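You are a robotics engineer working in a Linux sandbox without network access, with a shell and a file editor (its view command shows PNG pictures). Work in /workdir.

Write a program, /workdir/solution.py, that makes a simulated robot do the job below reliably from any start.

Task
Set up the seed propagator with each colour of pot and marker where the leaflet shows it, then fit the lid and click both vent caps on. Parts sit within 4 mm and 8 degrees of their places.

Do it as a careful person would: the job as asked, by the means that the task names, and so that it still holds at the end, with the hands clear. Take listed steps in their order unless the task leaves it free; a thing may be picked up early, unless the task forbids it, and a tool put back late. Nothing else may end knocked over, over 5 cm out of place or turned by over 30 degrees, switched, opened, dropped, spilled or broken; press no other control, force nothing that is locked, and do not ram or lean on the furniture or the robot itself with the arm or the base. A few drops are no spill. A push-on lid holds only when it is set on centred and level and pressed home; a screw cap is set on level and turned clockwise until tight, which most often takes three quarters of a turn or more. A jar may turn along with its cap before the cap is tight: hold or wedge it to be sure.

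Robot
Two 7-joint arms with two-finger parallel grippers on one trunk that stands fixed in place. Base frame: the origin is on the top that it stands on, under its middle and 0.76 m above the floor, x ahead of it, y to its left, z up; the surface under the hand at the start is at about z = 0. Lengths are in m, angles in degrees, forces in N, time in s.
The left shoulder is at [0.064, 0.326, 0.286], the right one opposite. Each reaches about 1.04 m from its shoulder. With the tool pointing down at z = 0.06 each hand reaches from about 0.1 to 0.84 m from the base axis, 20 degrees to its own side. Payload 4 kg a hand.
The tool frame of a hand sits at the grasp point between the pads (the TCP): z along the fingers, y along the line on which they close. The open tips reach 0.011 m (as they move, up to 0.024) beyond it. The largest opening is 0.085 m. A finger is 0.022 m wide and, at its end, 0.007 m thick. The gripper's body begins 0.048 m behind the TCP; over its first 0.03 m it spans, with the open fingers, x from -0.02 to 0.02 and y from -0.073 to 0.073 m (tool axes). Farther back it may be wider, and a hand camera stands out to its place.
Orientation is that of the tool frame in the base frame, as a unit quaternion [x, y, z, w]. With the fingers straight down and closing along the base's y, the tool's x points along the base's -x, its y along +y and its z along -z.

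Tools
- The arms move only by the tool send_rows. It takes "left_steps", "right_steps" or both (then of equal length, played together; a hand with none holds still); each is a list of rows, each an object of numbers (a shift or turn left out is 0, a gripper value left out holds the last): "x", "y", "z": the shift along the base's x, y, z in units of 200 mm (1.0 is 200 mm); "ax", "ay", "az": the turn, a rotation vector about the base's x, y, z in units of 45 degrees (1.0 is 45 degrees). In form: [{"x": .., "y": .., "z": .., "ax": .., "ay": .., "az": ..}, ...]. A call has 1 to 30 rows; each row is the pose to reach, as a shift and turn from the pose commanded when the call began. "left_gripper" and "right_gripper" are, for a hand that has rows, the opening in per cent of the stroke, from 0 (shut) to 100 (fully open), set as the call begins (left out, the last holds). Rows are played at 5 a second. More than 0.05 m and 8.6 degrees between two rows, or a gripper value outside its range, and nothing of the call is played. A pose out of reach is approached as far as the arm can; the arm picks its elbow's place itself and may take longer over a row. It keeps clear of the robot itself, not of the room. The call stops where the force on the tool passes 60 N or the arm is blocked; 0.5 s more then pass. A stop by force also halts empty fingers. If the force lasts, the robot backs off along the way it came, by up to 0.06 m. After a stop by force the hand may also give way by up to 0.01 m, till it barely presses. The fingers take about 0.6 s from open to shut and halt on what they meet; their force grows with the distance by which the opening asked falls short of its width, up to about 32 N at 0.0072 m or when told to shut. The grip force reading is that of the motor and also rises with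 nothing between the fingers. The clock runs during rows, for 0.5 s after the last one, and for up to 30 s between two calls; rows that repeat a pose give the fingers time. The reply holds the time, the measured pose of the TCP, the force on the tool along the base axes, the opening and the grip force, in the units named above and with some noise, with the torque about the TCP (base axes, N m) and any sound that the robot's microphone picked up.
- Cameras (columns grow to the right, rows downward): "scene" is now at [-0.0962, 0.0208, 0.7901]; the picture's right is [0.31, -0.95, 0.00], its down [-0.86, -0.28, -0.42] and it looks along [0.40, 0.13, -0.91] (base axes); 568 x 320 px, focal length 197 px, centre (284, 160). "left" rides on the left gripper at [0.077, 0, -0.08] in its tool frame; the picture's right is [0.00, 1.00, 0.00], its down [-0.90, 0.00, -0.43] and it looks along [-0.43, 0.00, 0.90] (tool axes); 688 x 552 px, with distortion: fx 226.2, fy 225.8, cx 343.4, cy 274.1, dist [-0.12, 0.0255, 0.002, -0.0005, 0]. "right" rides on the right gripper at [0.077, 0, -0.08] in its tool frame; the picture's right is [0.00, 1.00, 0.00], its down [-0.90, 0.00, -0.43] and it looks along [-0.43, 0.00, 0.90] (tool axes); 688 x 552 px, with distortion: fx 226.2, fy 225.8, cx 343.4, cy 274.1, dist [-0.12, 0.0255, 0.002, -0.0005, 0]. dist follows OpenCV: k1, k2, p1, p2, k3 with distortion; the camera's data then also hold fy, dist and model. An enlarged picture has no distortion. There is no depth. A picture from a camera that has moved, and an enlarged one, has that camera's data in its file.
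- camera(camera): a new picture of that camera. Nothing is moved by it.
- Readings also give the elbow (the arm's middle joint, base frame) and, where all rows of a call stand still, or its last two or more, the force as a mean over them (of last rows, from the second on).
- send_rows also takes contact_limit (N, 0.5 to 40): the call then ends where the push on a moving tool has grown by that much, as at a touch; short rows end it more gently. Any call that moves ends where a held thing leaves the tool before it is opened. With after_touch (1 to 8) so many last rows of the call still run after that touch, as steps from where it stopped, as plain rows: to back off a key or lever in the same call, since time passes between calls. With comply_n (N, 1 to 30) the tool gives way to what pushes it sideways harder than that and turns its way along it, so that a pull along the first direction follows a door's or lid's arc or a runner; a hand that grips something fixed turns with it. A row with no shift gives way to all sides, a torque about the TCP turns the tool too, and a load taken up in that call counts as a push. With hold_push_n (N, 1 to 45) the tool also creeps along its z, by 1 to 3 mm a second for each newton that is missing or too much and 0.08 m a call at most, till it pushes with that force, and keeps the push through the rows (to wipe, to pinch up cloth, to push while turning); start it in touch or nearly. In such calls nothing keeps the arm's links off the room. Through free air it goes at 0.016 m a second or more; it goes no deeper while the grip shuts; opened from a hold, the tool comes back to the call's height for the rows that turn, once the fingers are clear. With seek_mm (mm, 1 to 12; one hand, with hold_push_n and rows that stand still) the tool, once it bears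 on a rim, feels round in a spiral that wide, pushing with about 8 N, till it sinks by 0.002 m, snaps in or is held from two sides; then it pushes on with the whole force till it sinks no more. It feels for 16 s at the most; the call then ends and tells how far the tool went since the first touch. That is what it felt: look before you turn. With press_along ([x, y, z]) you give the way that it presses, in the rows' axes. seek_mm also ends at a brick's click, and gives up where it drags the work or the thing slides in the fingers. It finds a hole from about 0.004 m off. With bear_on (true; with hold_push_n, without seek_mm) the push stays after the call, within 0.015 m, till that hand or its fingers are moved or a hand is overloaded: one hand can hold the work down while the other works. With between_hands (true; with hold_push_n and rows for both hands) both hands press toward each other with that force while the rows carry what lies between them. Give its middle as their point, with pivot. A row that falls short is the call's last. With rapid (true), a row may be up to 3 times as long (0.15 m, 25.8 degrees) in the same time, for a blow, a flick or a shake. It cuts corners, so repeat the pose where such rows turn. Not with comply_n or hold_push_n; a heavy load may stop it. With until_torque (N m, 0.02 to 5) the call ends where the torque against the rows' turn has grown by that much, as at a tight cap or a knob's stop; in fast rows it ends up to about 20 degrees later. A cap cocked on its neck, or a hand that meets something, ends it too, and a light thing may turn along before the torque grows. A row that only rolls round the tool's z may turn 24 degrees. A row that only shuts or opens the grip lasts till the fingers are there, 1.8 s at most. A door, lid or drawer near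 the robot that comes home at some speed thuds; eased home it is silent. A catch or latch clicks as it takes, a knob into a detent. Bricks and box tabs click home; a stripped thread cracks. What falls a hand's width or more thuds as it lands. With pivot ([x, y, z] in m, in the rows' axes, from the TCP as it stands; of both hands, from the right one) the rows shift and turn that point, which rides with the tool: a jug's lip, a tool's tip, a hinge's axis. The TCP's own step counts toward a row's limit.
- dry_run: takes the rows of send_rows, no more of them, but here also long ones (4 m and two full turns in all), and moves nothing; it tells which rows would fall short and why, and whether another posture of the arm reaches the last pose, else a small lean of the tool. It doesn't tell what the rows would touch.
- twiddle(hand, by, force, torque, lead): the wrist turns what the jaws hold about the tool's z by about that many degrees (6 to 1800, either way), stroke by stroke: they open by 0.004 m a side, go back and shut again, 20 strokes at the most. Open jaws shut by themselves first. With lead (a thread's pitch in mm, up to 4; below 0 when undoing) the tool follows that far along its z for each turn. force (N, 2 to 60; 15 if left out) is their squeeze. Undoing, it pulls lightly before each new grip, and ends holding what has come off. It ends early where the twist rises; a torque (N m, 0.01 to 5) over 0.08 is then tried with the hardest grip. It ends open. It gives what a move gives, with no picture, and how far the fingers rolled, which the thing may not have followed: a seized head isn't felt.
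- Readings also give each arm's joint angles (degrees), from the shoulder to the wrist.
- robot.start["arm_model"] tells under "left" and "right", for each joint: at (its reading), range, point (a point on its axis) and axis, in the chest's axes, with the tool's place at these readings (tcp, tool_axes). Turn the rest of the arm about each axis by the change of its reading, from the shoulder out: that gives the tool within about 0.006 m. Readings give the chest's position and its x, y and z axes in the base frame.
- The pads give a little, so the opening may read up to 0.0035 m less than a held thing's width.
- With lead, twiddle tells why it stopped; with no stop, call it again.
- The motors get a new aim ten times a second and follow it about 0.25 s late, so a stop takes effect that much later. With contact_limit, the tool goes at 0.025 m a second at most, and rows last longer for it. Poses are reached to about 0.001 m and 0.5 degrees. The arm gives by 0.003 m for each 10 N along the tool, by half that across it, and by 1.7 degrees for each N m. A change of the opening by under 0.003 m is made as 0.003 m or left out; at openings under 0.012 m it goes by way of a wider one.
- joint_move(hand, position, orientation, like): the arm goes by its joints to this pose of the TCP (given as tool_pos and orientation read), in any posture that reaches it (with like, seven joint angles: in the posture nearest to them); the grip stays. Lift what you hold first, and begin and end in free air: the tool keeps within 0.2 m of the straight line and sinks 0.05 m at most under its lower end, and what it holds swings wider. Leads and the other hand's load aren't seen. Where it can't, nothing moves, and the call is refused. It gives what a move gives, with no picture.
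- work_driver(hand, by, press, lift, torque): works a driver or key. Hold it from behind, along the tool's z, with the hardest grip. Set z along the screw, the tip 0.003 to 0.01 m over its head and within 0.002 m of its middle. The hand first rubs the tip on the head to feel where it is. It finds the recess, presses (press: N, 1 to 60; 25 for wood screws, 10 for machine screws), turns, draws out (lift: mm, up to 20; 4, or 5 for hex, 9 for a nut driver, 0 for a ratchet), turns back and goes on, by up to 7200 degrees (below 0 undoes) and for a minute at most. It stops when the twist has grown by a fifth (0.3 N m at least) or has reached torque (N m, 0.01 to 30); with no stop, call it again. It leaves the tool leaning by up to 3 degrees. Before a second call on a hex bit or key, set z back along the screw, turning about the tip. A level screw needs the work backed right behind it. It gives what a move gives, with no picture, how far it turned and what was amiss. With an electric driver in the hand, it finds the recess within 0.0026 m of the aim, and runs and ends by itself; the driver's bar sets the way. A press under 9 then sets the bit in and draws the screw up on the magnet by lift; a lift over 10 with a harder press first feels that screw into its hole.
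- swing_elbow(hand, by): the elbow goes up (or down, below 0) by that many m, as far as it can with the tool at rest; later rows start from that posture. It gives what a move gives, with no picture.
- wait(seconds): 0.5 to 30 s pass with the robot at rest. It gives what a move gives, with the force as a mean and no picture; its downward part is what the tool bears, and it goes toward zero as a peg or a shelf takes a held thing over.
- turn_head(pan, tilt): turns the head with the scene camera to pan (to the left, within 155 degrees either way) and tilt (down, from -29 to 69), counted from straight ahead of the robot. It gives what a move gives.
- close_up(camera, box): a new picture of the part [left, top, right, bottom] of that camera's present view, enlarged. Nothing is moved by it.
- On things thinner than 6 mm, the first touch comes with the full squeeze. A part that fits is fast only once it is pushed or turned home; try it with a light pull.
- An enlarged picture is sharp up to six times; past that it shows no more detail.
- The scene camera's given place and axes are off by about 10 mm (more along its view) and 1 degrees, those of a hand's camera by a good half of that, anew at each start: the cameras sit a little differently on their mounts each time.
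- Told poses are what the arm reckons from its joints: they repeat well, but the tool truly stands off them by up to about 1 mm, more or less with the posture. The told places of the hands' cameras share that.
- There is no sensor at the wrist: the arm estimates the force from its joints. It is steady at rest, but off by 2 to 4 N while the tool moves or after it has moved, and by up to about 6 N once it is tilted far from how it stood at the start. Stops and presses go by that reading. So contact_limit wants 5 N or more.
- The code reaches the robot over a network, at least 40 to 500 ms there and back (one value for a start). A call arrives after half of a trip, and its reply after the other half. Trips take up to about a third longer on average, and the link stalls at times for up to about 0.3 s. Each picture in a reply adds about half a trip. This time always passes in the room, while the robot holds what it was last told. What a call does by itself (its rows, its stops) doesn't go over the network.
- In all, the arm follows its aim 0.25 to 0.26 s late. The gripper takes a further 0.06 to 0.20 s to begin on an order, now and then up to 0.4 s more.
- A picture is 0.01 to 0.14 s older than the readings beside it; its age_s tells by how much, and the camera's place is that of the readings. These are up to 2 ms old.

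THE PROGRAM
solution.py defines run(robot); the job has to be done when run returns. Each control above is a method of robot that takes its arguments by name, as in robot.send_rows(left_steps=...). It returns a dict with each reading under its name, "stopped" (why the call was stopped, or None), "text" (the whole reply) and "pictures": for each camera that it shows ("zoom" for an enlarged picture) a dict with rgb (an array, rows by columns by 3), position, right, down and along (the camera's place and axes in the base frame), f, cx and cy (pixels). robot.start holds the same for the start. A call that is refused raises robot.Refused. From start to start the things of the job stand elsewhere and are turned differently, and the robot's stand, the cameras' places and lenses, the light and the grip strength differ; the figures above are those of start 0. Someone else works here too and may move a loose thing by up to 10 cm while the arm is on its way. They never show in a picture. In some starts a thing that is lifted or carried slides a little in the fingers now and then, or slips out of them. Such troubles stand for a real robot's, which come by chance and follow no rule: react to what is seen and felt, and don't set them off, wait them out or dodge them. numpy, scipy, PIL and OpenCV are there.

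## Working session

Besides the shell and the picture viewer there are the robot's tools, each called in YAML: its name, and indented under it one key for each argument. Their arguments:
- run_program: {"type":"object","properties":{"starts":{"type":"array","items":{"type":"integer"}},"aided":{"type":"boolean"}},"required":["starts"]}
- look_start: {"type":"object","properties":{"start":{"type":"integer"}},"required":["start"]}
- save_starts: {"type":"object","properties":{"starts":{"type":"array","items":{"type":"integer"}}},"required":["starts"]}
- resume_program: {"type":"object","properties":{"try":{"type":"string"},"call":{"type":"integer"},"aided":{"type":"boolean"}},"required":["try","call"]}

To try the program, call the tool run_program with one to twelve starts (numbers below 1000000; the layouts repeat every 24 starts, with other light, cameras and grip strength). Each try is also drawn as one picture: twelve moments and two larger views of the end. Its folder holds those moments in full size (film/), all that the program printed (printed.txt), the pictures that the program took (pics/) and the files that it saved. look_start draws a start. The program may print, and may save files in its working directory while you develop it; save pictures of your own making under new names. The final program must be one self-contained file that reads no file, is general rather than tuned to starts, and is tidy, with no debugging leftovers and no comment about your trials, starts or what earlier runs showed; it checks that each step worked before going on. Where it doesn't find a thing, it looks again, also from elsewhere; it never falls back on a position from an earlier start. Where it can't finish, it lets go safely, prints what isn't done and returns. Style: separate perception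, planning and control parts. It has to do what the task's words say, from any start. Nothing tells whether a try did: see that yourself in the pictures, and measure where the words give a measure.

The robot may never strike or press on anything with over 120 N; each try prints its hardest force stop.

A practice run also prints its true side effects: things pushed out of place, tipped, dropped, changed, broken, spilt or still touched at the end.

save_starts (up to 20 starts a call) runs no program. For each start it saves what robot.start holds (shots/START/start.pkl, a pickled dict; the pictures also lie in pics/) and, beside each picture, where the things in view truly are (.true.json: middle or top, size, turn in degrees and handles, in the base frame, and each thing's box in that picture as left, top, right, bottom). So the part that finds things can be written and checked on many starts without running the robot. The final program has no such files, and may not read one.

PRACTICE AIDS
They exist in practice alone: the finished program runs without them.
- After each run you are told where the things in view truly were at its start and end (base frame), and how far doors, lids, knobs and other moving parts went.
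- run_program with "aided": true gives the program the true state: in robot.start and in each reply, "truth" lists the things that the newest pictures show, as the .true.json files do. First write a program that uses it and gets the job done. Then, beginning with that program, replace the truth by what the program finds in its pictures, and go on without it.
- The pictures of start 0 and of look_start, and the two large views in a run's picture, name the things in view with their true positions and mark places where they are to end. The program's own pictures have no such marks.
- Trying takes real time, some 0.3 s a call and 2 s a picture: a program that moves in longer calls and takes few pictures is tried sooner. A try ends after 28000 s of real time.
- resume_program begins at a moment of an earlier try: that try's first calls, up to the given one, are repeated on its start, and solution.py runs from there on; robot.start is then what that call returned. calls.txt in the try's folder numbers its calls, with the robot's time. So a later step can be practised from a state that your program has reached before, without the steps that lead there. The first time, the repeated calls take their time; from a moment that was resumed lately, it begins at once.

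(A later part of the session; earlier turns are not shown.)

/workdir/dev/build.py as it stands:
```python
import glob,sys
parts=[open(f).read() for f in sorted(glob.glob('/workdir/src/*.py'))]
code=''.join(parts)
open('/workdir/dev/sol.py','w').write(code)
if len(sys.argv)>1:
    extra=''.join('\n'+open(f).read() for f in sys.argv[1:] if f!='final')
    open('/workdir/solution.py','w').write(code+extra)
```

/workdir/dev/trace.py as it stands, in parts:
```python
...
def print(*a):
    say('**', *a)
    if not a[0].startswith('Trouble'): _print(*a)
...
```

```bash
cd /workdir && cat src/h_control.py src/f_eyes.py
```

```text
# ======================================================================================
# Control
# ======================================================================================

class Machine:
    """The robot's controls; each reply updates what is known of both arms, and the sounds heard so far."""

    def __init__(self, robot):
        self.robot, self.heard, self.clock = robot, [], robot.start["clock"]
        chest = pose(np.transpose(robot.start["chest axes"]), robot.start["chest position"])
        self.arms = [Arm(self, side, Chain(robot.start["arm_model"][side], chest)) for side in ("left", "right")]
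        for arm in self.arms:
            arm.note(robot.start)

    def call(self, control, **arguments):
        try:
            reply = getattr(self.robot, control)(**arguments)
        except self.robot.Refused as refusal:
            raise Trouble(f"{control} was refused: {refusal}") from refusal
        self.clock = reply.get("clock", self.clock)
        self.heard.append(str(reply.get("heard")))
        for arm in self.arms:
            arm.note(reply)
        for arm in self.arms:
            arm.mind_load()
        return reply


class Arm:
    """One arm: its readings (frame is the tool's pose), the thing that it holds, and its plain moves."""

    def __init__(self, machine, side, chain):
        self.machine, self.side, self.chain = machine, side, chain
        self.frame = self.joints = self.opening = self.load = self.hold = None

    @property
    def other(self):
        return next(arm for arm in self.machine.arms if arm is not self)

    def note(self, reply):
        if f"{self.side}_tool_pos" in reply:
            self.frame = pose(Rotation.from_quat(reply[f"{self.side}_orientation"]).as_matrix(), reply[f"{self.side}_tool_pos"])
            self.joints = np.radians(reply[f"{self.side}_joint angles"])
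            self.opening = np.clip(reply[f"{self.side}_grip_width"], 0, WIDEST)

    def mind_load(self):
        if self.load is not None and self.opening < self.hold.narrowest:
            thing, self.load = self.load, None
            thing.ride_on(None)
            thing.lost = thing.fallen = True
            raise Trouble(f"the {thing.name} has slipped from the fingers")

    def bodies(self, joints=None):
        """The column, the links and the hand, now or in a given posture; the camera's case comes last."""
        tools, points, _ = self.chain.forward((self.joints if joints is None else joints)[None])
        tool = self.frame if joints is None else tools[0]
        corners = [self.chain.shoulder * (1, 1, 0), *points[0, [1, 3, 5]], move(tool, -0.22 * Z)]
        links = [rod(f"{self.side} arm", a, b, 0.052) for a, b in zip(corners, corners[1:])]
        return links + [Body(f"{self.side} hand", tool, solids)
                        for solids in (pads(self.opening) + knuckles(self.opening) + HOUSING, [CAMERA_CASE])]

    def _send(self, twists, **options):
        scale = np.repeat([0.2, 45 * DEG], 3)
        rows = [dict(zip(("x", "y", "z", "ax", "ay", "az"), (twist / scale).tolist())) for twist in twists]
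        return self.machine.call("send_rows", **{f"{self.side}_steps": rows}, **options)

    def slide(self, target, step=0.025, **options):
        """Goes straight to a pose, so far with each row. Returns why it stopped short, or None."""
        twist = np.r_[target[:3, 3] - self.frame[:3, 3], to_twist(target @ inverse(self.frame))[3:]]
        count = int(np.clip(max(np.linalg.norm(twist[:3]) / step, np.linalg.norm(twist[3:]) / (5 * DEG)) + 1, 1, 29))
        return self._send([twist * min(row / count, 1) for row in range(1, count + 2)], **options)["stopped"]

    def grip(self, opening):
        self._send([np.zeros(6)] * 2, **{f"{self.side}_gripper": float(np.clip(100 * opening / WIDEST, 0, 100))})

    def seize(self, thing, hold):
        """Shuts the fingers on a thing and makes sure that they stand as wide as it is."""
        self.grip(hold.width - 12 * MM)
        if not hold.narrowest < self.opening < hold.width + 3 * MM:
            raise Trouble(f"the fingers do not close on the {thing.name}")
        self.load, self.hold, self.other.load = thing, hold, None
        thing.ride_on(self)

    def release(self):
        if self.load is not None:
            self.load.ride_on(None)
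        self.load = None
        self.grip(self.hold.width + 2 * PUT_GAP)

    def push(self, force, rows=8, **options):
        """Presses straight down with so many newtons."""
        self._send([np.zeros(6)] * rows, hold_push_n=force, press_along=[0, 0, -1], **options)

    def follow(self, route):
        """Goes through these postures, by legs short enough for the arm to take them as they were planned."""
        for posture in route:
            legs = int(np.max(np.abs(posture - self.joints) / (np.array([60, 40, 60, 40, 60, 60, 100]) * DEG))) + 1
            if np.abs(posture - self.joints).max() < 0.2 * DEG:
                continue
            for joints in np.linspace(self.joints, posture, legs + 1)[1:]:
                tool = self.chain.forward(joints[None])[0][0]
                reply = self.machine.call("joint_move", hand=self.side, position=tool[:3, 3].tolist(),
                                          orientation=Rotation.from_matrix(tool[:3, :3]).as_quat().tolist(),
                                          like=np.degrees(joints).tolist())
                if reply["stopped"]:
                    raise Trouble(f"the {self.side} arm stopped on its way: {reply['stopped']}")


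AMPLE_POINTS = 55   # edge points in view that tell the pose of a thing that is partly hidden


def evened(shape, frame):
    """The pose of a round thing that leans, turned about its axis until its y is level."""
    across = np.cross(Z, frame[:3, 2])
    if shape.round and np.linalg.norm(across) > 0.2:
        return pose(np.c_[np.cross(unit(across), frame[:3, 2]), unit(across), frame[:3, 2]], frame[:3, 3])
    return frame


def toppled(shape, frame):
    """Whether this is a marker that does not stand. One picture leaves the distance and slant of such a plate open."""
    return shape is MARKER and tilt_of(frame) > 20 * DEG


def mirrored(shape, frame, eye):
    """The pose that has the same outline from the eye, but with near and far exchanged."""
    middle = move(frame, shape.middle)
    ray = unit(middle - eye)
    return turned_about(frame, pose(np.eye(3) - 2 * np.outer(ray, ray)), middle) @ np.diag([1, -1, 1, 1])


def motion(shape, old, new):
    """The least motion that takes a thing from one pose to one that looks like the other."""
    if shape.round:
        return shift(*new[:3, 3]) @ aligning(old[:3, 2], new[:3, 2]) @ shift(*-old[:3, 3])
    return max((new @ spin @ inverse(old) for spin in shape.turns), key=np.trace)


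def misfit(shape, frame, goal):
    """How far a thing's middle is from where the goal has it, and by what angle it is turned from it."""
    offset = np.linalg.norm(move(frame, shape.middle) - move(goal, shape.middle))
    return offset, np.linalg.norm(to_twist(motion(shape, frame, goal))[3:])


def within(shape, frame, goal, distance, angle):
    offset, turned = misfit(shape, frame, goal)
    return offset < distance and turned < angle


def grounded(frame, upward, tilt):
    """The prior for a thing at this pose that slides and turns freely on a level top, but rises and tips only so much."""
    return restrained(frame, shift(*frame[:3, 3]), (0.03, 0.03, upward), (tilt, tilt, 0.6))


def best_of(fits):
    """The first of the fits that leaves no doubt, or else the best."""
    seen = []
    for found in fits:
        if found.good and found.quality > 0.84:
            return found
        seen.append(found)
    return max(seen, key=lambda entry: (entry.good, entry.quality))


class Eyes:
    """Takes pictures with the cameras on the hands, and finds things in them."""

    def __init__(self, machine, bench):
        self.machine, self.bench = machine, bench
        self.lenses = {arm: machine.robot.start["pictures"][arm.side] for arm in machine.arms}
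        self.cameras = {arm: inverse(arm.frame) @ Picture(self.lenses[arm]).told for arm in machine.arms}
        self.gains = {arm: Picture(self.lenses[arm]).white_balance() for arm in machine.arms}
        self.mounts, self.sightings = {arm: np.eye(4) for arm in machine.arms}, {}

    def picture(self, arm, data):
        screens = [body for other in self.machine.arms for body in other.bodies()[:-1 if other is arm else None]]
        return Picture(data, self.mounts[arm], [MAST] + screens, self.gains[arm])

    def wide(self, arm):
        return self.picture(arm, self.machine.call("camera", camera=arm.side)["pictures"][arm.side])

    def close(self, arm, points, margin=0.015):
        """An enlarged picture of the points and so much round them."""
        lens, local = self.lenses[arm], move(inverse(arm.frame @ self.cameras[arm] @ self.mounts[arm]), points)
        flat = np.clip(local[:, :2] / np.maximum(local[:, 2:], 0.01), -1.5, 1.5)
        square = dots(flat, flat)[:, None]
        pixels = lens["f"] * flat * (1 + lens["dist"][0] * square + lens["dist"][1] * square ** 2) + (lens["cx"], lens["cy"])
        size = np.array(lens["rgb"].shape[1::-1])
        spread = np.ptp(pixels, axis=0) + 2 * margin * lens["f"] / np.median(local[:, 2])
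        extent = size * np.clip(np.max(spread / size), 1 / 6, 0.8)
        corner = np.clip((pixels.min(axis=0) + pixels.max(axis=0) - extent) / 2, 0, size - extent)
        reply = self.machine.call("close_up", camera=arm.side, box=[int(n) for n in (*corner, *(corner + extent))])
        return self.picture(arm, reply["pictures"]["zoom"])

    def screens(self, thing):
        """The things that may hide this one."""
        return self.bench.bodies([thing, *self.bench.boards, *(other for other in self.bench.things if other.lost)])

    def fit(self, thing, pictures, frame, prior, reach):
        """Fits a thing near this pose. A cap has the same outline either way up, so it is tried turned over too."""
        screens = self.screens(thing)
        if thing.shape is MARKER and thing.carrier not in self.machine.arms and not toppled(MARKER, frame):
            screens.append(Body("holder", frame, [HOLDER]))
        found = fit(thing.shape, thing.colour, frame, pictures, screens, prior, reach)
        if thing.shape is CAP and 0.55 < found.quality < 0.95:
            over = fit(CAP, thing.colour, found.frame @ CAP_OVER, pictures, screens, stiffness(2 * MM, 2 * DEG), 2 * MM)
            if over.quality > found.quality + 0.03:
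                return over
        return found

    def resting(self, thing, pictures, frame, reach, upward):
        """Fits a thing that rests near this pose, about so far above or below it at most; level, if it seems to be."""
        shape = thing.shape
        found = self.fit(thing, pictures, frame, grounded(frame, upward, (0.3 if shape.reach > 0.1 else 4) * DEG), reach)
        found.frame = evened(shape, found.frame)
        level = squared(found.frame, shape.middle)
        if found.quality > 0.3 and misfit(shape, level, found.frame)[1] < 5 * DEG:
            again = self.fit(thing, pictures, level, grounded(level, upward, 0.1 * DEG), 1.5 * MM)
            again.frame = squared(again.frame, shape.middle)
            if again.quality > found.quality - 0.1:
                again.good |= found.good
                return again
        return found

    def askew(self, thing, pictures, frames):
        """Fits of a thing that may lean on another: from these poses, then from round about the best fit so far."""
        shape, fits = thing.shape, []
        tip = np.clip(15 * MM / shape.reach, 8 * DEG, 20 * DEG)
        for _ in range(3 if frames and shape.slants else 0):
            for frame in frames + [mirrored(shape, frame, pictures[0].eye) for frame in frames]:
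                for reach in max(shape.reach / 8, 8 * MM) * np.array([1, 0.4]):
                    found = self.fit(thing, pictures, frame, grounded(frame, 15 * MM, 15 * DEG), reach)
                    frame = found.frame = evened(shape, found.frame)
                fits.append(found)
                yield found
            best = max(fits, key=lambda entry: entry.quality)
            if best.quality < 0.4:
                return
            frames = [best.frame @ turned_about(np.eye(4), turn(axis, sign * tip), shape.middle)
                      for axis in (X, Z if shape is MARKER else Y) for sign in (-1, 1)]

    def locate(self, thing, pictures, reach=8 * MM):
        """Measures a thing near where it is thought to rest, and tells whether it is there."""
        frame, reaches = thing.frame, reach * np.array([1, 0.4, 2])
        if toppled(thing.shape, frame):
            found = best_of(self.fit(thing, pictures, frame, grounded(frame, 0.3 * MM, 0.5 * DEG), far / 2) for far in reaches)
            found.frame, found.good = (frame, True) if found.count < AMPLE_POINTS else (found.frame, found.quality > 0.6)
        else:
            found = best_of(self.resting(thing, pictures, frame, far, 2 * MM) for far in reaches)
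            if not found.good:
                found = best_of(itertools.chain([found], self.askew(thing, pictures, [frame])))
        thing.lost = not found.good
        if found.good:
            thing.frame = found.frame
        return found.good

    def check(self, thing, arm, reach=8 * MM):
        return self.locate(thing, [self.close(arm, thing.corners)], reach)

    def on_top(self, thing, frame, eye):
        """The pose moved toward the eye until the thing is no longer sunk into what it may have fallen on."""
        bench = self.bench
        under = [other.body() for other in (bench.base, bench.lid, *bench.boards) if not other.lost]
        frames = np.array([shift(*step * unit(eye - frame[:3, 3])) @ frame for step in np.arange(0, 0.15, 0.004)])
        points = move(frames, thing.shape.surface)
        free = np.all([body.distance(points, 0).min(axis=1) > -2 * MM for body in under], axis=0)
        return frames[np.argmax(free)] if under and thing.shape.reach < 0.1 else frame

    def places(self, thing, picture, thorough):
        """For each place where a wide picture may show a lost thing, the poses in which its outline suits."""
        bench, shape = self.bench, thing.shape
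        known = [other for other in bench.things if not other.lost]
        alike = [other.body() for other in known if other.colour == thing.colour or other is bench.leaflet
                 or (other is bench.lid and thing.colour == "white")]
        screens = [other.body() for other in known if other not in bench.boards]
        levels = [(shape.floor, shape.rests + shape.slants * thorough)]
        levels += [(floor, shape.rests) for floor in PERCHES if thorough and shape.reach < 0.1]
        for floor, ways in levels:
            for place in search(shape, ways, floor, thing.colour, picture, screens, alike):
                if shape is BASE:
                    place += [frame @ turn(Z, np.pi) for frame in place[:2]]
                if shape.round:
                    middle = shift(*move(place[0], shape.middle)[:2], floor)
                    place += [middle @ rest for rest in shape.rests if abs(rest[2, 2]) > 0.999]
                yield [self.on_top(thing, frame, picture.eye) for frame in place]

    def candidates(self, thing, picture, thorough):
        """Those of the places where its edges suit too, each with some poses, the likeliest first."""
        shape = thing.shape
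        for place in self.places(thing, picture, thorough):
            guesses = [self.resting(thing, [picture], frame, max(shape.reach / 8, 8 * MM), shape.floor + MM) for frame in place]
            guesses.sort(key=lambda guess: -guess.quality)
            if guesses[0].quality > 0.35 and self.in_sight(thing, picture, guesses[0].frame):
                yield [guess.frame for guess in guesses] + place

    def in_sight(self, thing, picture, frame):
        """Whether enough of a thing at this pose would show to tell it from anything else."""
        points = move(frame, thing.shape.surface)
        edge_on = thing.shape is MARKER and abs(unit(move(inverse(frame), picture.eye) - MARKER.middle)[1]) < 0.2
        return points[:, 2].min() > -0.012 and not edge_on and picture.shows(points, self.screens(thing)).mean() > 0.4

    def confirm(self, thing, zoom, frames, thorough):
        """The pose, if any, in which an enlarged picture shows a thing near one of these."""
        fits = (self.resting(thing, [zoom], frame, 8 * MM, thing.shape.floor + MM) for frame in frames)
        found = best_of(itertools.chain(fits, self.askew(thing, [zoom], frames[:3 * thorough])))
        return found.frame if found.good and found.tint > 0.3 and self.in_sight(thing, zoom, found.frame) else None

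    def spot(self, thing, arm, picture, thorough):
        """Searches a wide picture for a lost thing, if thorough also for one that leans. Tells whether it is found."""
        for frames in self.candidates(thing, picture, thorough):
            zoom = self.close(arm, move(frames[0], thing.shape.corners))
            frame = self.confirm(thing, zoom, frames, thorough)
            if frame is not None:
                if thing.frame is not None and not thing.shape.round:
                    frame = motion(thing.shape, thing.frame, frame) @ thing.frame
                thing.frame, thing.lost, self.sightings[thing] = frame, False, zoom
                return True
        return False

    def triangulate(self, thing, pictures):
        """Measures a thing anew in these pictures together with the one in which it was spotted."""
        first, shape = self.sightings[thing], thing.shape
        ray = unit(thing.middle - first.eye)
        starts = (shift(*far * MM * ray) @ frame for far in (0, 8, -8, 16, -16)
                  for frame in (thing.frame, mirrored(shape, thing.frame, first.eye)))
        found = best_of(self.fit(thing, [first, *pictures], start, LOOSE, 10 * MM) for start in starts)
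        if found.quality > 0.5:
            thing.frame = found.frame

    def held(self, arm, pictures):
        """Measures the thing in a hand, which may have slid or swung. Returns its pose in the tool's frame.

        Where the fingers hide most of it, the pose stays as it was known.
        """
        thing, pinch = arm.load, arm.frame @ arm.hold.pinch
        start = thing.frame
        guesses = [start] + [turned_about(start, turn(pinch[:3, 1], angle * DEG), pinch[:3, 3]) for angle in (9, -9, 20, -20, 35, -35)]
        guesses += [raised(guess, -drop) for drop in (6 * MM, 12 * MM) for guess in guesses[:3]]
        slack = (np.array([3, 1, 3]) * MM, np.array([2, 5, 2]) * DEG)
        first = self.fit(thing, pictures, start, restrained(start, pinch, *slack), 2 * MM)
        if first.count < AMPLE_POINTS:
            return thing.local
        others = (self.fit(thing, pictures, guess, restrained(guess, pinch, *slack), 5 * MM) for guess in guesses)
        best = best_of(itertools.chain([first], (found for found in others if found.count >= AMPLE_POINTS)))
        if not best.good:
            raise Trouble(f"the {thing.name} cannot be made out in the hand")
        return inverse(arm.frame) @ best.frame

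    def anchored(self, arm, anchor, thing):
        """A picture of a thing whose camera is put right by a second one, of an anchor whose pose is known."""
        reference, picture = self.close(arm, anchor.corners), self.close(arm, thing.corners)
        found = self.fit(anchor, [reference], anchor.frame, restrained(anchor.frame, shift(*anchor.middle), 2 * MM, 0.2 * DEG), 5 * MM)
        if found.good:
            picture.frame = anchor.frame @ inverse(found.frame) @ picture.frame
        return picture

    def read_leaflet(self, arm):
        """The colours for the rings and for the slots, each None if it cannot be read."""
        page = self.bench.leaflet.frame
        picture = self.close(arm, move(page, PANELS))
        return [read_panel(picture, page, panel) for panel in (POT_PANEL, MARKER_PANEL)]

    def calibrate(self, arm, pictures):
        """Finds how the camera sits on a hand from its pictures of the base. Tells whether they all agree."""
        base, sights = self.bench.base, []
        for picture in pictures:
            offsets = np.r_[np.zeros((1, 3)), 0.02 * compass(8), 0.04 * compass(8)]
            found = best_of(self.fit(base, [picture], shift(*offset) @ base.frame, LOOSE, 16 * MM) for offset in offsets)
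            if found.good:
                spread = np.linalg.inv(found.information + LOOSE) + np.linalg.inv(stiffness(0.3 * MM, 0.06 * DEG))
                sights.append((picture.told, inverse(picture.frame) @ found.frame, np.linalg.cholesky(np.linalg.inv(spread)).T))
        if len(sights) < 3:
            return False

        def misses(values):
            return [to_twist(inverse(told @ from_twist(values[6:]) @ seen) @ base.frame @ from_twist(values[:6])) for told, seen, _ in sights]

        def residuals(values):
            frame = base.frame @ from_twist(values[:6])
            priors = [frame[2:3, 3] / (0.7 * MM), frame[:2, 2] / (0.1 * DEG), values[6:9] / (7 * MM), values[9:] / (0.7 * DEG)]
            return np.concatenate(priors + [sight[2] @ miss for sight, miss in zip(sights, misses(values))])

        values = least_squares(residuals, np.zeros(12), loss="soft_l1", f_scale=2, x_scale=MM).x
        if max(np.linalg.norm(miss[:2]) for miss in misses(values)) > 2 * MM:
            return False
        base.frame, self.mounts[arm] = squared(base.frame @ from_twist(values[:6]), BASE.middle), from_twist(values[6:])
        return True
```

```bash
cd /workdir && cat src/d_vision.py src/e_search.py | head -c 29900
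```

```text
# ======================================================================================
# Perception: pictures, and fitting models to them
# ======================================================================================

WOOD = np.array([0.7, 0.553, 0.371])


def ramp(values, zero, one):
    return np.clip((values - zero) / (one - zero), 0, 1)


def band(values, *limits):
    return ramp(values, limits[0], limits[1]) * ramp(values, limits[3], limits[2])


def likeness(colour, hue, sat, value):
    """How much each pixel looks like the named colour, from 0 to 1. Values are shares of the bench's."""
    lit = ramp(value, 0.06, 0.14)
    if colour == "red":
        return band(hue, -30, -20, 13, 19) * ramp(sat, 0.25, 0.4) * lit
    if colour == "orange":
        return band(hue, 15, 19, 28, 32) * ramp(sat + 0.25 * np.clip(value - 0.8, 0, 0.6), 0.62, 0.74) * lit
    if colour == "yellow":
        return band(hue, 32, 37, 58, 68) * ramp(sat + 0.04 * np.clip(hue - 38, -3, 7), 0.6, 0.72) * lit
    if colour == "green":
        return band(hue, 75, 105, 170, 185) * ramp(sat, 0.13, 0.24) * lit
    if colour == "blue":
        return band(hue, 195, 205, 235, 255) * ramp(sat, 0.18, 0.32) * lit
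    if colour == "white":
        return ramp(sat * np.where((hue > 15) & (hue < 70), 1, 1.8), 0.43, 0.27) * ramp(value, 0.43, 0.56)
    if colour == "soil":
        return ramp(sat, 0.36, 0.26) * ramp(value, 0.64, 0.5)
    if colour == "board":
        return band(hue, 19, 24, 29.7, 31.7) * band(sat, 0.2, 0.3, 0.6, 0.68) * lit
    return band(hue, 19, 24, 38, 43) * ramp(sat, 0.25, 0.35) * lit


class Picture:
    """A picture without distortion, with the pose of its camera and what stood in its view."""

    def __init__(self, data, mount=np.eye(4), screens=(), gains=1.0):
        self.screens = list(screens)
        self.told = pose(Rotation.from_matrix(np.array([data["right"], data["down"], data["along"]]).T).as_matrix(),
                         data["position"])
        self.frame = self.told @ mount
        self.focal, self.centre = data["f"], np.array([data["cx"], data["cy"]])
        rgb = np.ascontiguousarray(data["rgb"][:, :, :3])
        self.inside = np.ones(rgb.shape[:2], bool)
        if data.get("dist") is not None:
            rgb = self._straighten(rgb, data)
        self.size = np.array(rgb.shape[1::-1])
        self.rgb = cv2.GaussianBlur(np.float32(rgb / 255 * gains), (0, 0), 0.7)
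        self._likeness = {}

    def _straighten(self, rgb, data):
        lens = np.array([[self.focal, 0, data["cx"]], [0, data.get("fy", self.focal), data["cy"]], [0, 0, 1]])
        border = np.array([56, 40])
        self.centre = self.centre + border
        ideal = np.array([[self.focal, 0, self.centre[0]], [0, self.focal, self.centre[1]], [0, 0, 1]])
        size = tuple(int(n) for n in rgb.shape[1::-1] + 2 * border)
        cols, rows = cv2.initUndistortRectifyMap(lens, np.asarray(data["dist"], float), None, ideal, size, cv2.CV_32FC1)
        self.inside = (cols > 1) & (cols < rgb.shape[1] - 2) & (rows > 1) & (rows < rgb.shape[0] - 2)
        return cv2.remap(rgb, cols, rows, cv2.INTER_CUBIC, borderMode=cv2.BORDER_REPLICATE)

    @property
    def eye(self):
        return self.frame[:3, 3]

    @cached_property
    def _tones(self):
        hue, sat, value = cv2.split(cv2.cvtColor(self.rgb, cv2.COLOR_RGB2HSV))
        hue = (hue + 60) % 360 - 60
        return hue, sat, value / WOOD[0]

    def white_balance(self):
        """Gains for the camera's colours that make the bench's wood look as it does in white light."""
        spots = np.array([(x, y, 0) for x in np.arange(0.1, 0.64, 0.004) for y in np.arange(-0.55, 0.48, 0.004)])
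        rgb = self.sample(self.rgb, self.project(spots[self.shows(spots)][None, :30000]))
        hue, sat, value = cv2.split(cv2.cvtColor(rgb, cv2.COLOR_RGB2HSV))
        wood = (hue > 22) & (hue < 46) & (sat > 0.28) & (sat < 0.66)
        return WOOD / np.median(rgb[wood & (value >= np.median(value[wood]))], axis=0) if wood.sum() > 100 else 1.0

    def colour(self, name, gap=0):
        """The likeness to a colour, with lettering and other gaps of up to twice so many pixels filled."""
        if (name, gap) not in self._likeness:
            self._likeness[name, gap] = (likeness(name, *self._tones).astype(np.float32) if gap == 0 else
                                         cv2.morphologyEx(self.colour(name), cv2.MORPH_CLOSE, np.ones((2 * gap + 1,) * 2)))
        return self._likeness[name, gap]

    def project(self, points):
        local = move(inverse(self.frame), points)
        return self.focal * local[..., :2] / np.maximum(local[..., 2:], 1e-4) + self.centre

    def onto(self, pixels, height):
        """Where the rays through these pixels meet a level plane."""
        flat = (np.asarray(pixels, float) - self.centre) / self.focal
        rays = np.concatenate([flat, np.ones_like(flat[..., :1])], axis=-1) @ self.frame[:3, :3].T
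        return self.eye + rays * ((height - self.eye[2]) / np.minimum(rays[..., 2:], -0.02))

    def shows(self, points, screens=(), border=3):
        """Which of these points are in the picture and not hidden."""
        pixels = self.project(points)
        seen = np.all((pixels > border) & (pixels < self.size - 1 - border), axis=-1)
        seen[seen] = self.inside[pixels[seen, 1].astype(int), pixels[seen, 0].astype(int)]
        for body in self.screens + list(screens):
            if seen.any():
                seen[seen] = ~body.cuts(points[seen], self.eye, shrink=-0.8 * MM)
        return seen

    def sample(self, image, pixels):
        pixels = np.asarray(pixels, np.float32)
        return cv2.remap(image, pixels[..., 0], pixels[..., 1], cv2.INTER_LINEAR, borderMode=cv2.BORDER_REPLICATE)


def cone_outline(cone, eye):
    """Points, directions and inward ways of the two lines along which a round wall turns out of sight."""
    low_radius, low, high_radius, high = cone
    flare = (high_radius - low_radius) / (high - low)
    cosine = (low_radius + flare * (eye[2] - low)) / max(np.hypot(eye[0], eye[1]), 1e-6)
    if abs(cosine) >= 0.95:
        return
    heights = np.linspace(low + MM, high - MM, max(2, int((high - low) / STEP)))[:, None]
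    for sign in (-1, 1):
        angle = np.arctan2(eye[1], eye[0]) + sign * np.arccos(cosine)
        outward = np.array([np.cos(angle), np.sin(angle), 0])
        points = (low_radius + flare * (heights - low)) * outward + heights * Z
        yield points, np.tile(unit(Z + flare * outward), (len(points), 1)), np.tile(-outward, (len(points), 1))


def contour(shape, frame, picture, screens):
    """The edge points that the picture should show.

    Returns the points, their directions, the way to their coloured or brighter side, and whether each is an
    outline (the thing against something else) rather than a crease (one of its faces against a darker one).
    """
    edges, eye = shape.edges, move(inverse(frame), picture.eye)
    distance = np.linalg.norm(eye - edges["point"], axis=1)
    facing = dots(edges["normal"], unit(eye - edges["point"])[:, None])
    bright = edges["tone"] * (0.55 + 0.45 * np.clip(1.2 * edges["normal"] @ frame[2, :3], -0.5, 1))
    breadth = edges["width"] * facing * picture.focal / distance[:, None]
    crease = (breadth.min(axis=1) > 2) & (bright.min(axis=1) < 0.8 * bright.max(axis=1))
    outline = edges["convex"] & (facing.min(axis=1) < 0) & (facing.max(axis=1) > 0)
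    side = np.where(crease, bright.argmax(axis=1), facing.argmax(axis=1))
    keep = crease | outline
    parts = [(edges["point"][keep], edges["along"][keep], edges["inward"][keep, side[keep]],
              outline[keep], edges["bare"][keep])]
    for cone in shape.cones:
        for points, along, inward in cone_outline(cone, eye):
            parts.append((points, along, inward, np.ones(len(points), bool), np.zeros(len(points), bool)))
    points, along, inward, outline, bare = (np.concatenate(column) for column in zip(*parts))
    own = Body("own", np.eye(4), shape.solids)
    keep = ~own.cuts(points, eye, shrink=0.3 * MM)
    keep &= ~outline | bare | ~own.cuts(points, points + 0.2 * unit(points - eye), shrink=0.3 * MM)
    keep[keep] = picture.shows(move(frame, points[keep]), screens)
    return points[keep], along[keep], inward[keep], outline[keep]


def match(outlined, colour, frame, picture, reach):
    """Looks across each edge point for the picture's edge, as far as reach.

    Returns for each point how its pixel moves with a twist of the thing and with a swelling of its outline,
    how far off the edge was found (pixels), how sharp it is and how well its sides' colours suit (both 0 to 1),
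    and the size of a pixel at the thing.
    """
    points, along, inward, outline = outlined
    pixels = picture.project(move(frame, points))
    ahead = unit(picture.project(move(frame, points + 1e-4 * along)) - pixels)
    across = np.c_[ahead[:, 1], -ahead[:, 0]]
    across *= np.where(dots(across, picture.project(move(frame, points + 1e-4 * inward)) - pixels) > 0, -1, 1)[:, None]
    to_camera = inverse(picture.frame) @ frame
    local = move(to_camera, points)
    pixel = np.median(np.abs(local[:, 2])) / picture.focal
    span = np.clip(reach / pixel, 2.0, 45.0)
    steps = np.arange(-int(span) - 4, int(span) + 5)
    lines = pixels[:, None] + steps[:, None] * across[:, None]
    rgb = np.mean([picture.sample(picture.rgb, lines + side * ahead[:, None]) for side in (-1, 0, 1)], axis=0)
    own = picture.sample(picture.colour(colour, int(min(1.6 * MM / pixel + 0.3, 20))), lines)
    change = (rgb[:, 3:-1] - rgb[:, 1:-3]) / (rgb[:, 2:-2].mean(axis=2, keepdims=True) + 0.1)
    darkening = np.maximum(-change.mean(axis=2), 0.5 * change.mean(axis=2) * (reach < MM))
    slope = np.where(outline[:, None], np.linalg.norm(change, axis=2) / 1.7, darkening)
    before = np.maximum(own[:, :-4], own[:, 1:-3])
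    tint = np.where(outline[:, None], np.clip(1.5 * (before - own[:, 4:]), 0, 1), before)[:, 1:-1]
    peak = (slope[:, 1:-1] >= slope[:, :-2]) & (slope[:, 1:-1] > slope[:, 2:])
    sharp = np.tanh(slope / 0.08)[:, 1:-1] * peak
    steps = steps[3:-3]
    best = np.argmax(sharp * (0.1 + tint) * (0.3 + slope[:, 1:-1]) * np.exp(-(steps / span) ** 2), axis=1)
    rows = np.arange(len(best))
    left, top, right = (slope[rows, best + index] for index in range(3))
    offset = steps[best] + np.clip(0.5 * (left - right) / np.minimum(left - 2 * top + right, -1e-6), -0.5, 0.5)
    pull = np.c_[across, -dots(across, local[:, :2]) / local[:, 2]] * picture.focal / local[:, 2:] @ to_camera[:3, :3]
    return np.c_[pull, np.cross(points, pull), outline], offset, sharp[rows, best], tint[rows, best], np.full(len(rows), pixel)


class Fit:
    """A thing's pose as found in pictures.

    Of the count of edge points that should show, quality is the share seen where they belong, and tint
    is the share seen there in the thing's colour.
    """

    def __init__(self, frame, quality=0.0, tint=0.0, count=0, information=None):
        self.frame, self.quality, self.tint, self.count = frame, quality, tint, count
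        self.information = np.zeros((6, 6)) if information is None else information
        self.good = quality > 0.72 and count > 25


LOOSE = stiffness(0.03, 0.6)


def fit(shape, colour, frame, pictures, screens=(), prior=LOOSE, reach=6 * MM):
    """Moves a model from the given pose until its edges lie on those of the pictures.

    prior tells how firmly it is held to that pose. Blur may swell or shrink all outlines alike; that is
    a seventh unknown.
    """
    expected = frame
    prior = np.pad(prior, (0, 1)) + np.diag([0] * 6 + [1 / 0.4 ** 2])
    reaches = [reach * 0.6 ** index for index in range(8) if reach * 0.6 ** index > 0.9 * MM] + [0.8 * MM] * 2
    for index, reach in enumerate(reaches):
        if index % 2 == 0:
            outlines = [(picture, contour(shape, frame, picture, screens)) for picture in pictures]
        found = [match(outlined, colour, frame, picture, reach) for picture, outlined in outlines if len(outlined[0]) > 5]
        if not found:
            return Fit(frame)
        pull, offset, sharp, tint, pixel = (np.concatenate(column) for column in zip(*found))
        trust = sharp * (0.3 + 0.7 * tint) * np.concatenate([np.full(len(part[1]), min(1.0, 60 / len(part[1]))) for part in found])
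        spread = np.maximum(0.4 * reach / pixel, 0.7)
        drift, change = np.r_[to_twist(inverse(expected) @ frame), 0], np.zeros(7)
        for _ in range(4):
            weight = trust / (1 + ((offset - pull @ change) / spread) ** 2) ** 2 / spread ** 2
            information = pull.T @ (weight[:, None] * pull)
            change = np.linalg.solve(information + prior, pull.T @ (weight * offset) - prior @ drift)
        frame = frame @ from_twist(change[:6])
    seen = (sharp * (0.6 + 0.4 * tint) > 0.3) & (np.abs(offset - pull @ change) < np.maximum(shape.tolerance / pixel, 1.0))
    worth = 0.4 + 0.6 * pull[:, 6]
    return Fit(frame, np.average(seen, weights=worth), np.average(seen * tint, weights=worth), len(seen), information[:6, :6])


class Plan:
    """A picture laid flat on a level plane above the bench, in square cells."""

    def __init__(self, picture, height, cell):
        self.picture, self.height, self.cell = picture, height, cell
        self.corner = np.array([-0.2, -0.95])
        xs, ys = np.meshgrid(np.arange(self.corner[0], 0.8, cell), np.arange(self.corner[1], 0.85, cell))
        self.points = np.dstack([xs, ys, np.full_like(xs, height)])
        self.pixels = picture.project(self.points)

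    def colour(self, name):
        return self.picture.sample(self.picture.colour(name), self.pixels)

    def seen(self, screens, explained=()):
        """1 where the plane is in view and the line of sight goes on to the top past all explained things, else 0."""
        stride, eye = max(int(round(6 * MM / self.cell)), 1), self.picture.eye
        coarse = self.points[stride // 2::stride, stride // 2::stride]
        points = coarse.reshape(-1, 3)
        ground = eye + (points - eye) * eye[2] / (eye[2] - self.height)
        seen = self.picture.shows(points, screens) & (ground[:, 0] < BENCH_DEPTH)
        for body in explained:
            seen[seen] = ~body.cuts(ground[seen], eye, shrink=-3 * MM)
        seen = seen.reshape(coarse.shape[:2]).astype(np.float32)
        return cv2.resize(seen, self.points.shape[1::-1], interpolation=cv2.INTER_NEAREST)

    def cells(self, points):
        """Where the lines of sight through these points meet the plane, in cells."""
        eye = self.picture.eye
        scale = (eye[2] - self.height) / np.maximum(eye[2] - points[:, 2:], 0.05)
        return (eye[:2] + (points[:, :2] - eye[:2]) * scale - self.corner) / self.cell

    def stencil(self, shape, frame):
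        """Masks of a thing's colour, of what lies round it and of its soil, and the cell of their first corner."""
        outlines = [self.cells(move(frame, solid.corners())) for solid in shape.solids]
        rim = int(np.clip(shape.reach / 6, 6 * MM, 14 * MM) / self.cell) + 1
        first = np.floor(np.concatenate(outlines).min(axis=0)).astype(int) - rim
        size = np.ceil(np.concatenate(outlines).max(axis=0)).astype(int) + rim + 1 - first
        inside, soil = np.zeros((2, size[1], size[0]), np.uint8)
        layers = [(inside, outline) for outline in outlines]
        if shape.soil is not None and move(inverse(frame), self.picture.eye)[2] > 2 * shape.soil[1]:
            layers.append((soil, self.cells(move(frame, shape.soil[0] * compass(16) + (shape.soil[1] + 4 * MM) * Z))))
        for mask, outline in layers:
            cv2.fillConvexPoly(mask, cv2.convexHull(np.round(16 * (outline - first)).astype(np.int32)), 1, shift=4)
        around = cv2.dilate(inside, cv2.getStructuringElement(cv2.MORPH_ELLIPSE, (2 * rim + 1,) * 2))
        inside &= 1 - soil
        around &= 1 - cv2.dilate(inside, np.ones((3, 3), np.uint8))
        return np.array([inside, around, soil], np.float32), first


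def stencil_scores(stencil, first, layers, slack):
    """How well a stencil suits the layers (colour, soil, seen) at each shift of up to slack cells."""
    size = np.array(stencil.shape[:0:-1]) + 2 * slack
    colour, soil, seen = (cv2.getRectSubPix(layer, size.tolist(), (first - slack + (size - 1) / 2).tolist()) for layer in layers)

    def mean(layer, mask):
        area = cv2.matchTemplate(seen, mask, cv2.TM_CCORR) + 0.01
        return cv2.matchTemplate(layer, mask, cv2.TM_CCORR) / area, area / (mask.sum() + 1)

    (inside, inside_seen), (around, around_seen) = mean(colour, stencil[0]), mean(colour, stencil[1])
    scores = (inside - around) * ramp(inside_seen, 0.25, 0.6) * ramp(around_seen, 0.2, 0.5)
    if stencil[2].any():
        scores *= 1 - (1 - mean(soil, stencil[2])[0]) * min(stencil[2].sum() / stencil[0].sum(), 0.6)
    return scores


def search(shape, ways, floor, colour, picture, screens, explained, most=4):
    """Places where the picture may show a shape resting in one of these ways at that height, best first, each with its likeliest poses."""
    region = np.array([(-0.04, -0.8), (0.62, 0.72)])
    height = np.median(np.concatenate([move(shape.rests[0], solid.corners())[:, 2] for solid in shape.solids]))
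    plan = Plan(picture, min(height, 0.11) + floor, np.clip(shape.reach / 45, 2 * MM, 6 * MM))
    if picture.eye[2] < plan.height + 0.05:
        return []
    seen = plan.seen(screens, explained)
    layers = (plan.colour(colour) * seen, plan.colour("soil") * seen, seen)
    counts = np.ceil(np.ptp(region, axis=0) / np.clip(1.3 * shape.reach, 0.08, 0.2)).astype(int)
    tile = np.ptp(region, axis=0) / counts
    slack, near = (tile / 2 / plan.cell + 1).astype(int), int((tile.max() + shape.reach) / 2 / plan.cell)
    found = []
    for spot in region[0] + tile * (np.array(list(np.ndindex(*counts))) + 0.5):
        col, row = ((spot - plan.corner) / plan.cell).astype(int)
        if np.linalg.norm(spot - picture.eye[:2]) > 0.5 or layers[0][max(row - near, 0):row + near, max(col - near, 0):col + near].sum() * plan.cell ** 2 < (shape.reach / 6) ** 2:
            continue
        for rest in ways:
            frame = shift(*spot, floor) @ rest
            scores = stencil_scores(*plan.stencil(shape, frame), layers, slack)
            row, col = np.unravel_index(np.argmax(scores), scores.shape)
            found.append((scores[row, col], shift(*((col, row) - slack) * plan.cell) @ frame))
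    found = [frame for score, frame in sorted(found, key=lambda entry: -entry[0]) if score > 0.13]
    places = []
    while found and len(places) < most:
        here = np.linalg.norm(move(np.array(found), shape.middle[None])[:, 0] - move(found[0], shape.middle), axis=1) < 0.7 * shape.reach
        places.append(list(itertools.compress(found, here))[:4])
        found = list(itertools.compress(found, ~here))
    return places


def bench_end(picture, screens):
    """How far to the left the picture shows the wood of the bench's top to go on."""
    plan = Plan(picture, 0.0, 5 * MM)
    seen = plan.seen(screens) * (plan.points[..., 0] > 0)
    wooden = (plan.colour("wood") * seen).sum(axis=1) > np.maximum(0.2 * seen.sum(axis=1), 8)
    ys = plan.points[:, 0, 1]
    outward = np.flatnonzero((ys > 0.5) & (ys < 0.72))
    return ys[outward[np.argmin(np.r_[wooden[outward][:-1], False])]] - 0.01


INKS = {"red": (0.6, 0.2, 0.2), "white": (0.33, 0.33, 0.33), "blue": (0.2, 0.3, 0.5), "yellow": (0.48, 0.38, 0.14)}
PANELS = np.array([(x, 0, z) for x in (-0.105, 0.09) for z in (0.14, 0.24)])
POT_PANEL = (-104, [(-5.2, 65.5), (20.8, 60.5), (-16.8, 42.5), (9.3, 38)], 5.3)
MARKER_PANEL = (-9, [(-11.2, 68), (15.2, 62.8), (-22.5, 46.8), (4, 40.8)], 2)


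def read_panel(picture, page, panel):
    """The colours that one of the leaflet's drawings gives the base's four places, or None if it is unclear.

    A panel is, in mm: its left border on the page, where the four parts are drawn as counted from the middle
    and the foot of the green tray, and how far beside each such spot the arrow leaves the part free.
    """
    left, spots, beside = panel
    xs, zs = np.meshgrid(np.arange(left - 3, left + 100, 0.5), np.arange(130, 250, 0.5))
    rgb = picture.sample(picture.rgb, picture.project(move(page, np.dstack([xs, 0 * xs, zs]) * MM)))
    inks = rgb / np.percentile(rgb, 80, axis=(0, 1))
    inks /= inks.sum(axis=2, keepdims=True) + 1e-6
    green = cv2.morphologyEx(np.uint8(inks[..., 1] - inks[..., ::2].max(axis=2) > 0.025), cv2.MORPH_CLOSE, np.ones((5, 5)))
    count, labels, stats, _ = cv2.connectedComponentsWithStats(green)
    if count < 2:
        return None
    tray = labels == 1 + np.argmax(stats[1:, cv2.CC_STAT_AREA])
    if abs(np.ptp(xs[tray]) - 88) > 7:
        return None
    xs, zs, colours = xs - (xs[tray].min() + xs[tray].max()) / 2, zs - zs[tray].min(), []
    for x, z in spots:
        ink = np.median(inks[(np.abs(np.abs(xs - x) - beside) < 1.5) & (np.abs(zs - z) < 1.5)], axis=0)
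        colours.append(min(INKS, key=lambda name: np.linalg.norm(ink - INKS[name])))
    return colours if len(set(colours)) == len(spots) else None
```

```bash
cd /workdir && cp -r src /tmp/src_023 && cp -r src dev/src_023 && python3 dev/build.py && awk 'length>120{print FILENAME": "FNR": "length}' src/*.py | wc -l; awk 'length>130{print FILENAME": "FNR": "length}' src/*.py; python3 -m pyflakes dev/sol.py 2>&1 | head; python3 - <<'E'
import ast,re,collections
s=open('/workdir/dev/sol.py').read()
t=ast.parse(s)
names=[]
for n in ast.walk(t):
    if isinstance(n,(ast.FunctionDef,ast.ClassDef)): names.append(n.name)
for n in t.body:
    if isinstance(n,ast.Assign):
        for x in ast.walk(n.targets[0]):
            if isinstance(x,ast.Name): names.append(x.id)
for n in ast.walk(t):
    if isinstance(n,ast.Attribute) and isinstance(n.ctx,ast.Store): names.append(n.attr)
print([n for n in set(names) if len(re.findall(r'\b'+n+r'\b',s))<2])
print(collections.Counter(n.name for n in t.body if isinstance(n,(ast.FunctionDef,ast.ClassDef))).most_common(2))
E
cat dev/trace.py | head -120; cat dev/x7.py
```

```text
59
src/c_things.py: 140: 137
src/c_things.py: 180: 131
src/d_vision.py: 228: 131
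src/e_search.py: 69: 139
src/e_search.py: 83: 179
src/e_search.py: 93: 137
src/f_eyes.py: 231: 135
src/f_eyes.py: 246: 135
src/f_eyes.py: 270: 142
src/g_planning.py: 51: 132
src/g_planning.py: 183: 138
src/g_planning.py: 246: 132
src/g_planning.py: 361: 135
src/i_job.py: 458: 131
python3.13: No module named pyflakes
['run', 'onto']
[('Trouble', 1), ('unit', 1)]


# ---- dev tracing
import pickle as _pk, time as _t, copy as _copy
np.set_printoptions(precision=1, suppress=True, linewidth=200)
def yaw_of(T): return np.arctan2(T[1, 0], T[0, 0])
def tw(T): return to_twist(T) / np.repeat([MM, DEG], 3)
TRUTH = {}; _S = dict(clock=0, calls=0, t0=_t.time(), job=None, n=0)
MK = dict(kale='blue', pea='red', lettuce='yellow', leek='white')
_print = print
LIMIT = 1500
class _Late(Exception): pass
_run = run
def run(robot):
    try: _run(robot)
    except _Late: print('TIME LIMIT')
def say(*a):
    with open('log.txt', 'a') as f: _print(f"[{_S['calls']} {_S['clock']:.0f}s {_t.time() - _S['t0']:.0f}r]", *a, file=f)
def print(*a):
    say('**', *a)
    if not a[0].startswith('Trouble'): _print(*a)
def _eat(reply):
    tr = reply.get('truth')
    if tr:
        tr = tr['things'] if isinstance(tr, dict) else tr
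        caps = [t for t in tr if t['name'] == 'vent cap']
        for t in tr:
            n = t['name']
            n = n.split()[0] + ' pot' if n.endswith('seed pot') else MK[n.split()[0]] + ' marker' if 'marker' in n else {'propagator base': 'base', 'propagator lid': 'lid', 'seed pot board': 'board 1', 'lid board': 'board 2'}.get(n, n)
            if n != 'vent cap':
                job = _S['job']
                if n in TRUTH and job and np.linalg.norm(np.subtract(t['centre'], TRUTH[n]['centre'])) > .004 and not any(a.load and a.load.name == n for a in job.arms):
                    say('  TRUTH moved', n, TRUTH[n]['centre'], '->', t['centre'], t.get('tilt'))
                TRUTH[n] = t
        if caps: TRUTH['caps'] = caps if len(caps) > 1 else caps + sorted(TRUTH.get('caps', []), key=lambda t: -np.linalg.norm(np.subtract(t['centre'], caps[0]['centre'])))[:1]
def truth_of(th, frame=None):
    mid = move(th.frame if frame is None else frame, th.shape.middle)
    c = TRUTH.get('caps', []) if th.shape is CAP else [TRUTH[k] for k in ('board 1', 'board 2') if k in TRUTH] if th.shape is BOARD else [TRUTH[th.name]] if th.name in TRUTH else []
    return min(c, key=lambda t: np.linalg.norm(mid - t['centre']), default=None)
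def err(th, frame=None):
    frame = th.frame if frame is None else frame
    if frame is None: return ''
    t = truth_of(th, frame)
    mid = move(frame, th.shape.middle)
    if not t: return f"at {mid / MM} tilt {tilt_of(frame) / DEG:.1f} yaw {yaw_of(frame) / DEG:.1f}"
    return f"err {(mid - t['centre']) / MM} tilt {tilt_of(frame) / DEG:.1f}/{t.get('tilt')}" + ('' if th.shape.round else f" yaw {yaw_of(frame) / DEG:.1f}/{t.get('yaw')}")
def _wrap(cls, name):
    def deco(f):
        orig = getattr(cls, name)
        setattr(cls, name, lambda self, *a, **k: f(orig, self, *a, **k))
    return deco
@_wrap(Job, '__init__')
def _(o, s, robot): o(s, robot); _S['job'] = s; _eat(robot.start)
@_wrap(Machine, '__init__')
def _(o, s, robot):
    class R:
        start, Refused = robot.start, robot.Refused
        def __getattr__(r, name):
            def f(**k):
                try: reply = getattr(robot, name)(**k)
                except robot.Refused:
                    _S['calls'] += 1; job = _S['job']
                    if name == 'joint_move':
                        a = [a for a in job.arms if a.side == k['hand']][0]; bs = job.planner.obstacles(a, now=True); r = clearances(a.chain, np.linspace(a.joints, np.radians(k['like']), 12), bs, [a.opening], ample=.1)
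                        say('  REFUSED', a.side, np.degrees(a.joints), np.array(k['like']), np.array(k['position']) / MM, [(n, round(x[-1] / MM), round(x.min() / MM)) for n, x in zip([b.name for b in bs] + ['self'], r) if x.min() < .06 and ('arm' in n or 'hand' in n or n in ('self', 'mast'))])
                    raise
                if name == 'joint_move' and not reply.get('stopped'):
                    a = [a for a in _S['job'].arms if a.side == k['hand']][0]; got = reply[k['hand'] + '_joint angles']
                    pts = a.chain.forward(np.radians([got, k['like']]))[1]
                    if np.linalg.norm(pts[0, 3] - pts[1, 3]) > .04 or np.abs(np.subtract(got, k['like']))[4:].max() > 15: say('  DEVIATED', np.array(k['like']), np.array(got))
                _S['calls'] += 1; _S['clock'] = reply.get('clock', _S['clock']); _S['reply'] = reply; _eat(reply)
                if _S['clock'] > LIMIT: raise _Late()
                if reply.get('stopped') and 'as much as was asked' not in reply['stopped']: say('  STOP', name, reply['stopped'][:160])
                if reply.get('heard'): say('  HEARD', reply['heard'])
                return reply
            return f
    o(s, R())
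@_wrap(Eyes, 'picture')
def _(o, s, arm, data):
    p = o(s, arm, data); p.number = _S['calls']
    d = {k: v for k, v in data.items() if k != 'rgb'}; d['png'] = cv2.imencode('.png', np.ascontiguousarray(data['rgb'][:, :, :3]))[1]
    _pk.dump(dict(data=d, side=arm.side, mount=s.mounts[arm], arms={a.side: (a.frame, a.joints, a.opening, a.load and a.load.name) for a in s.machine.arms},
                  things={t.name: (t.frame, t.lost) for t in s.bench.things}, holders=[h.frame for h in s.bench.holders], ends=s.bench.ends, truth=dict(TRUTH)), open(f"p{_S['calls']:04d}.pkl", 'wb'))
    return p
_last = {}
@_wrap(Eyes, 'fit')
def _(o, s, thing, *a, **k):
    f = o(s, thing, *a, **k); _last['best'] = max(_last.get('best', 0), f.quality); _last['f'] = f; _last['n'] = _last.get('n', 0) + 1
    return f
@_wrap(Eyes, 'locate')
def _(o, s, thing, *a, **k):
    r = o(s, thing, *a, **k); say('  locate', thing.name, r, f"q{_last['f'].quality:.2f} t{_last['f'].tint:.2f} n{_last['f'].count}", err(thing, _last['f'].frame)); return r
@_wrap(Eyes, 'spot')
def _(o, s, thing, *a):
    c = _S['calls']; r = o(s, thing, *a)
    if not thing.lost or c != _S['calls']: say('  spot', thing.name, 'MISS' if thing.lost else err(thing), 'zooms', _S['calls'] - c)
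    return r
@_wrap(Eyes, 'held')
def _(o, s, arm, pics):
    _last.clear(); local = arm.load.local
    try: r = o(s, arm, pics)
    except Trouble: say('  held FAILED', _last.get('best'), err(arm.load)); raise
    say('  held', f"q{_last['best']:.2f} t{_last['f'].tint:.2f} n{_last['f'].count} fits {_last['n']}", 'change', tw(inverse(local) @ r), err(arm.load, arm.frame @ r)); return r
@_wrap(Eyes, 'calibrate')
def _(o, s, arm, pics): r = o(s, arm, pics); say('calibrate', arm.side, r, tw(s.mounts[arm]), err(s.bench.base)); return r
@_wrap(Eyes, 'read_leaflet')
def _(o, s, arm): r = o(s, arm); say('leaflet', r, 'ends', s.bench.ends); return r
@_wrap(Job, 'scan')
def _(o, s, point, way, things, **k): say('scan', point / MM, way, [t.name for t in things if t.lost][:4]); return o(s, point, way, things, **k)
@_wrap(Job, 'take')
def _(o, s, thing, seat): say('take', thing.name, 'to', seat.host and seat.host.name, seat.frame[:3, 3] / MM); return o(s, thing, seat)
@_wrap(Arm, 'seize')
def _(o, s, thing, hold):
    try: return o(s, thing, hold)
    finally: say('  seize', s.side, f"lean {hold.lean / DEG:.0f} tool tilt {180 - tilt_of(s.frame) / DEG:.0f} open {s.opening / MM:.1f} N {_S['reply'][s.side + '_finger_force']}")
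@_wrap(Job, 'lower')
def _(o, s, arm, seat): _S['seat'] = seat; say('  near', tw(inverse(seat.frame) @ arm.load.frame)); return o(s, arm, seat)
@_wrap(Arm, 'push')
def _(o, s, force, **k):
    o(s, force, **k); say('  push', force, k or '', tw(inverse(_S['seat'].frame) @ s.load.frame) if s.load else s.frame[:3, 3] / MM, _S['reply'][s.side + '_ft_force'])


# ---- dev: fault injection, lets the lid and one marker fall
LIMIT = 2400
_D = dict(rng=None, left=None)
@_wrap(Job, 'line_up')
def _(o, s, arm, seat):
    if _D['rng'] is None:
        _D['rng'] = np.random.default_rng(int(abs(s.machine.robot.start['left_tool_pos'][0]) * 1e4 + s.machine.robot.start['pictures']['left']['rgb'].sum()))
        _D['left'] = {_D['rng'].choice(list(s.bench.markers.values())).name, 'lid'}
    thing = arm.load
    if thing.name in _D['left'] and seat.host is not None:
        plan = s.planner.delivery(arm, seat)
        if plan:
            _D['left'].discard(thing.name)
            for other in s.arms:
                if other is not arm: s.park(other)
            route = [arm.joints] + s.planner.route(arm, plan[1]); u = _D["rng"].uniform(0, len(route) - 1); i = int(u)
            arm.follow(route[1:i + 1] + [route[i] + (u - i) * (route[i + 1] - route[i])])
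            say('  DROP', thing.name, thing.middle / MM, f'{u:.2f}', 'base', s.bench.base.middle / MM)
            w = arm.hold.width; arm.grip(w + 10 * MM); arm.grip(w - 12 * MM)
    return o(s, arm, seat)
```

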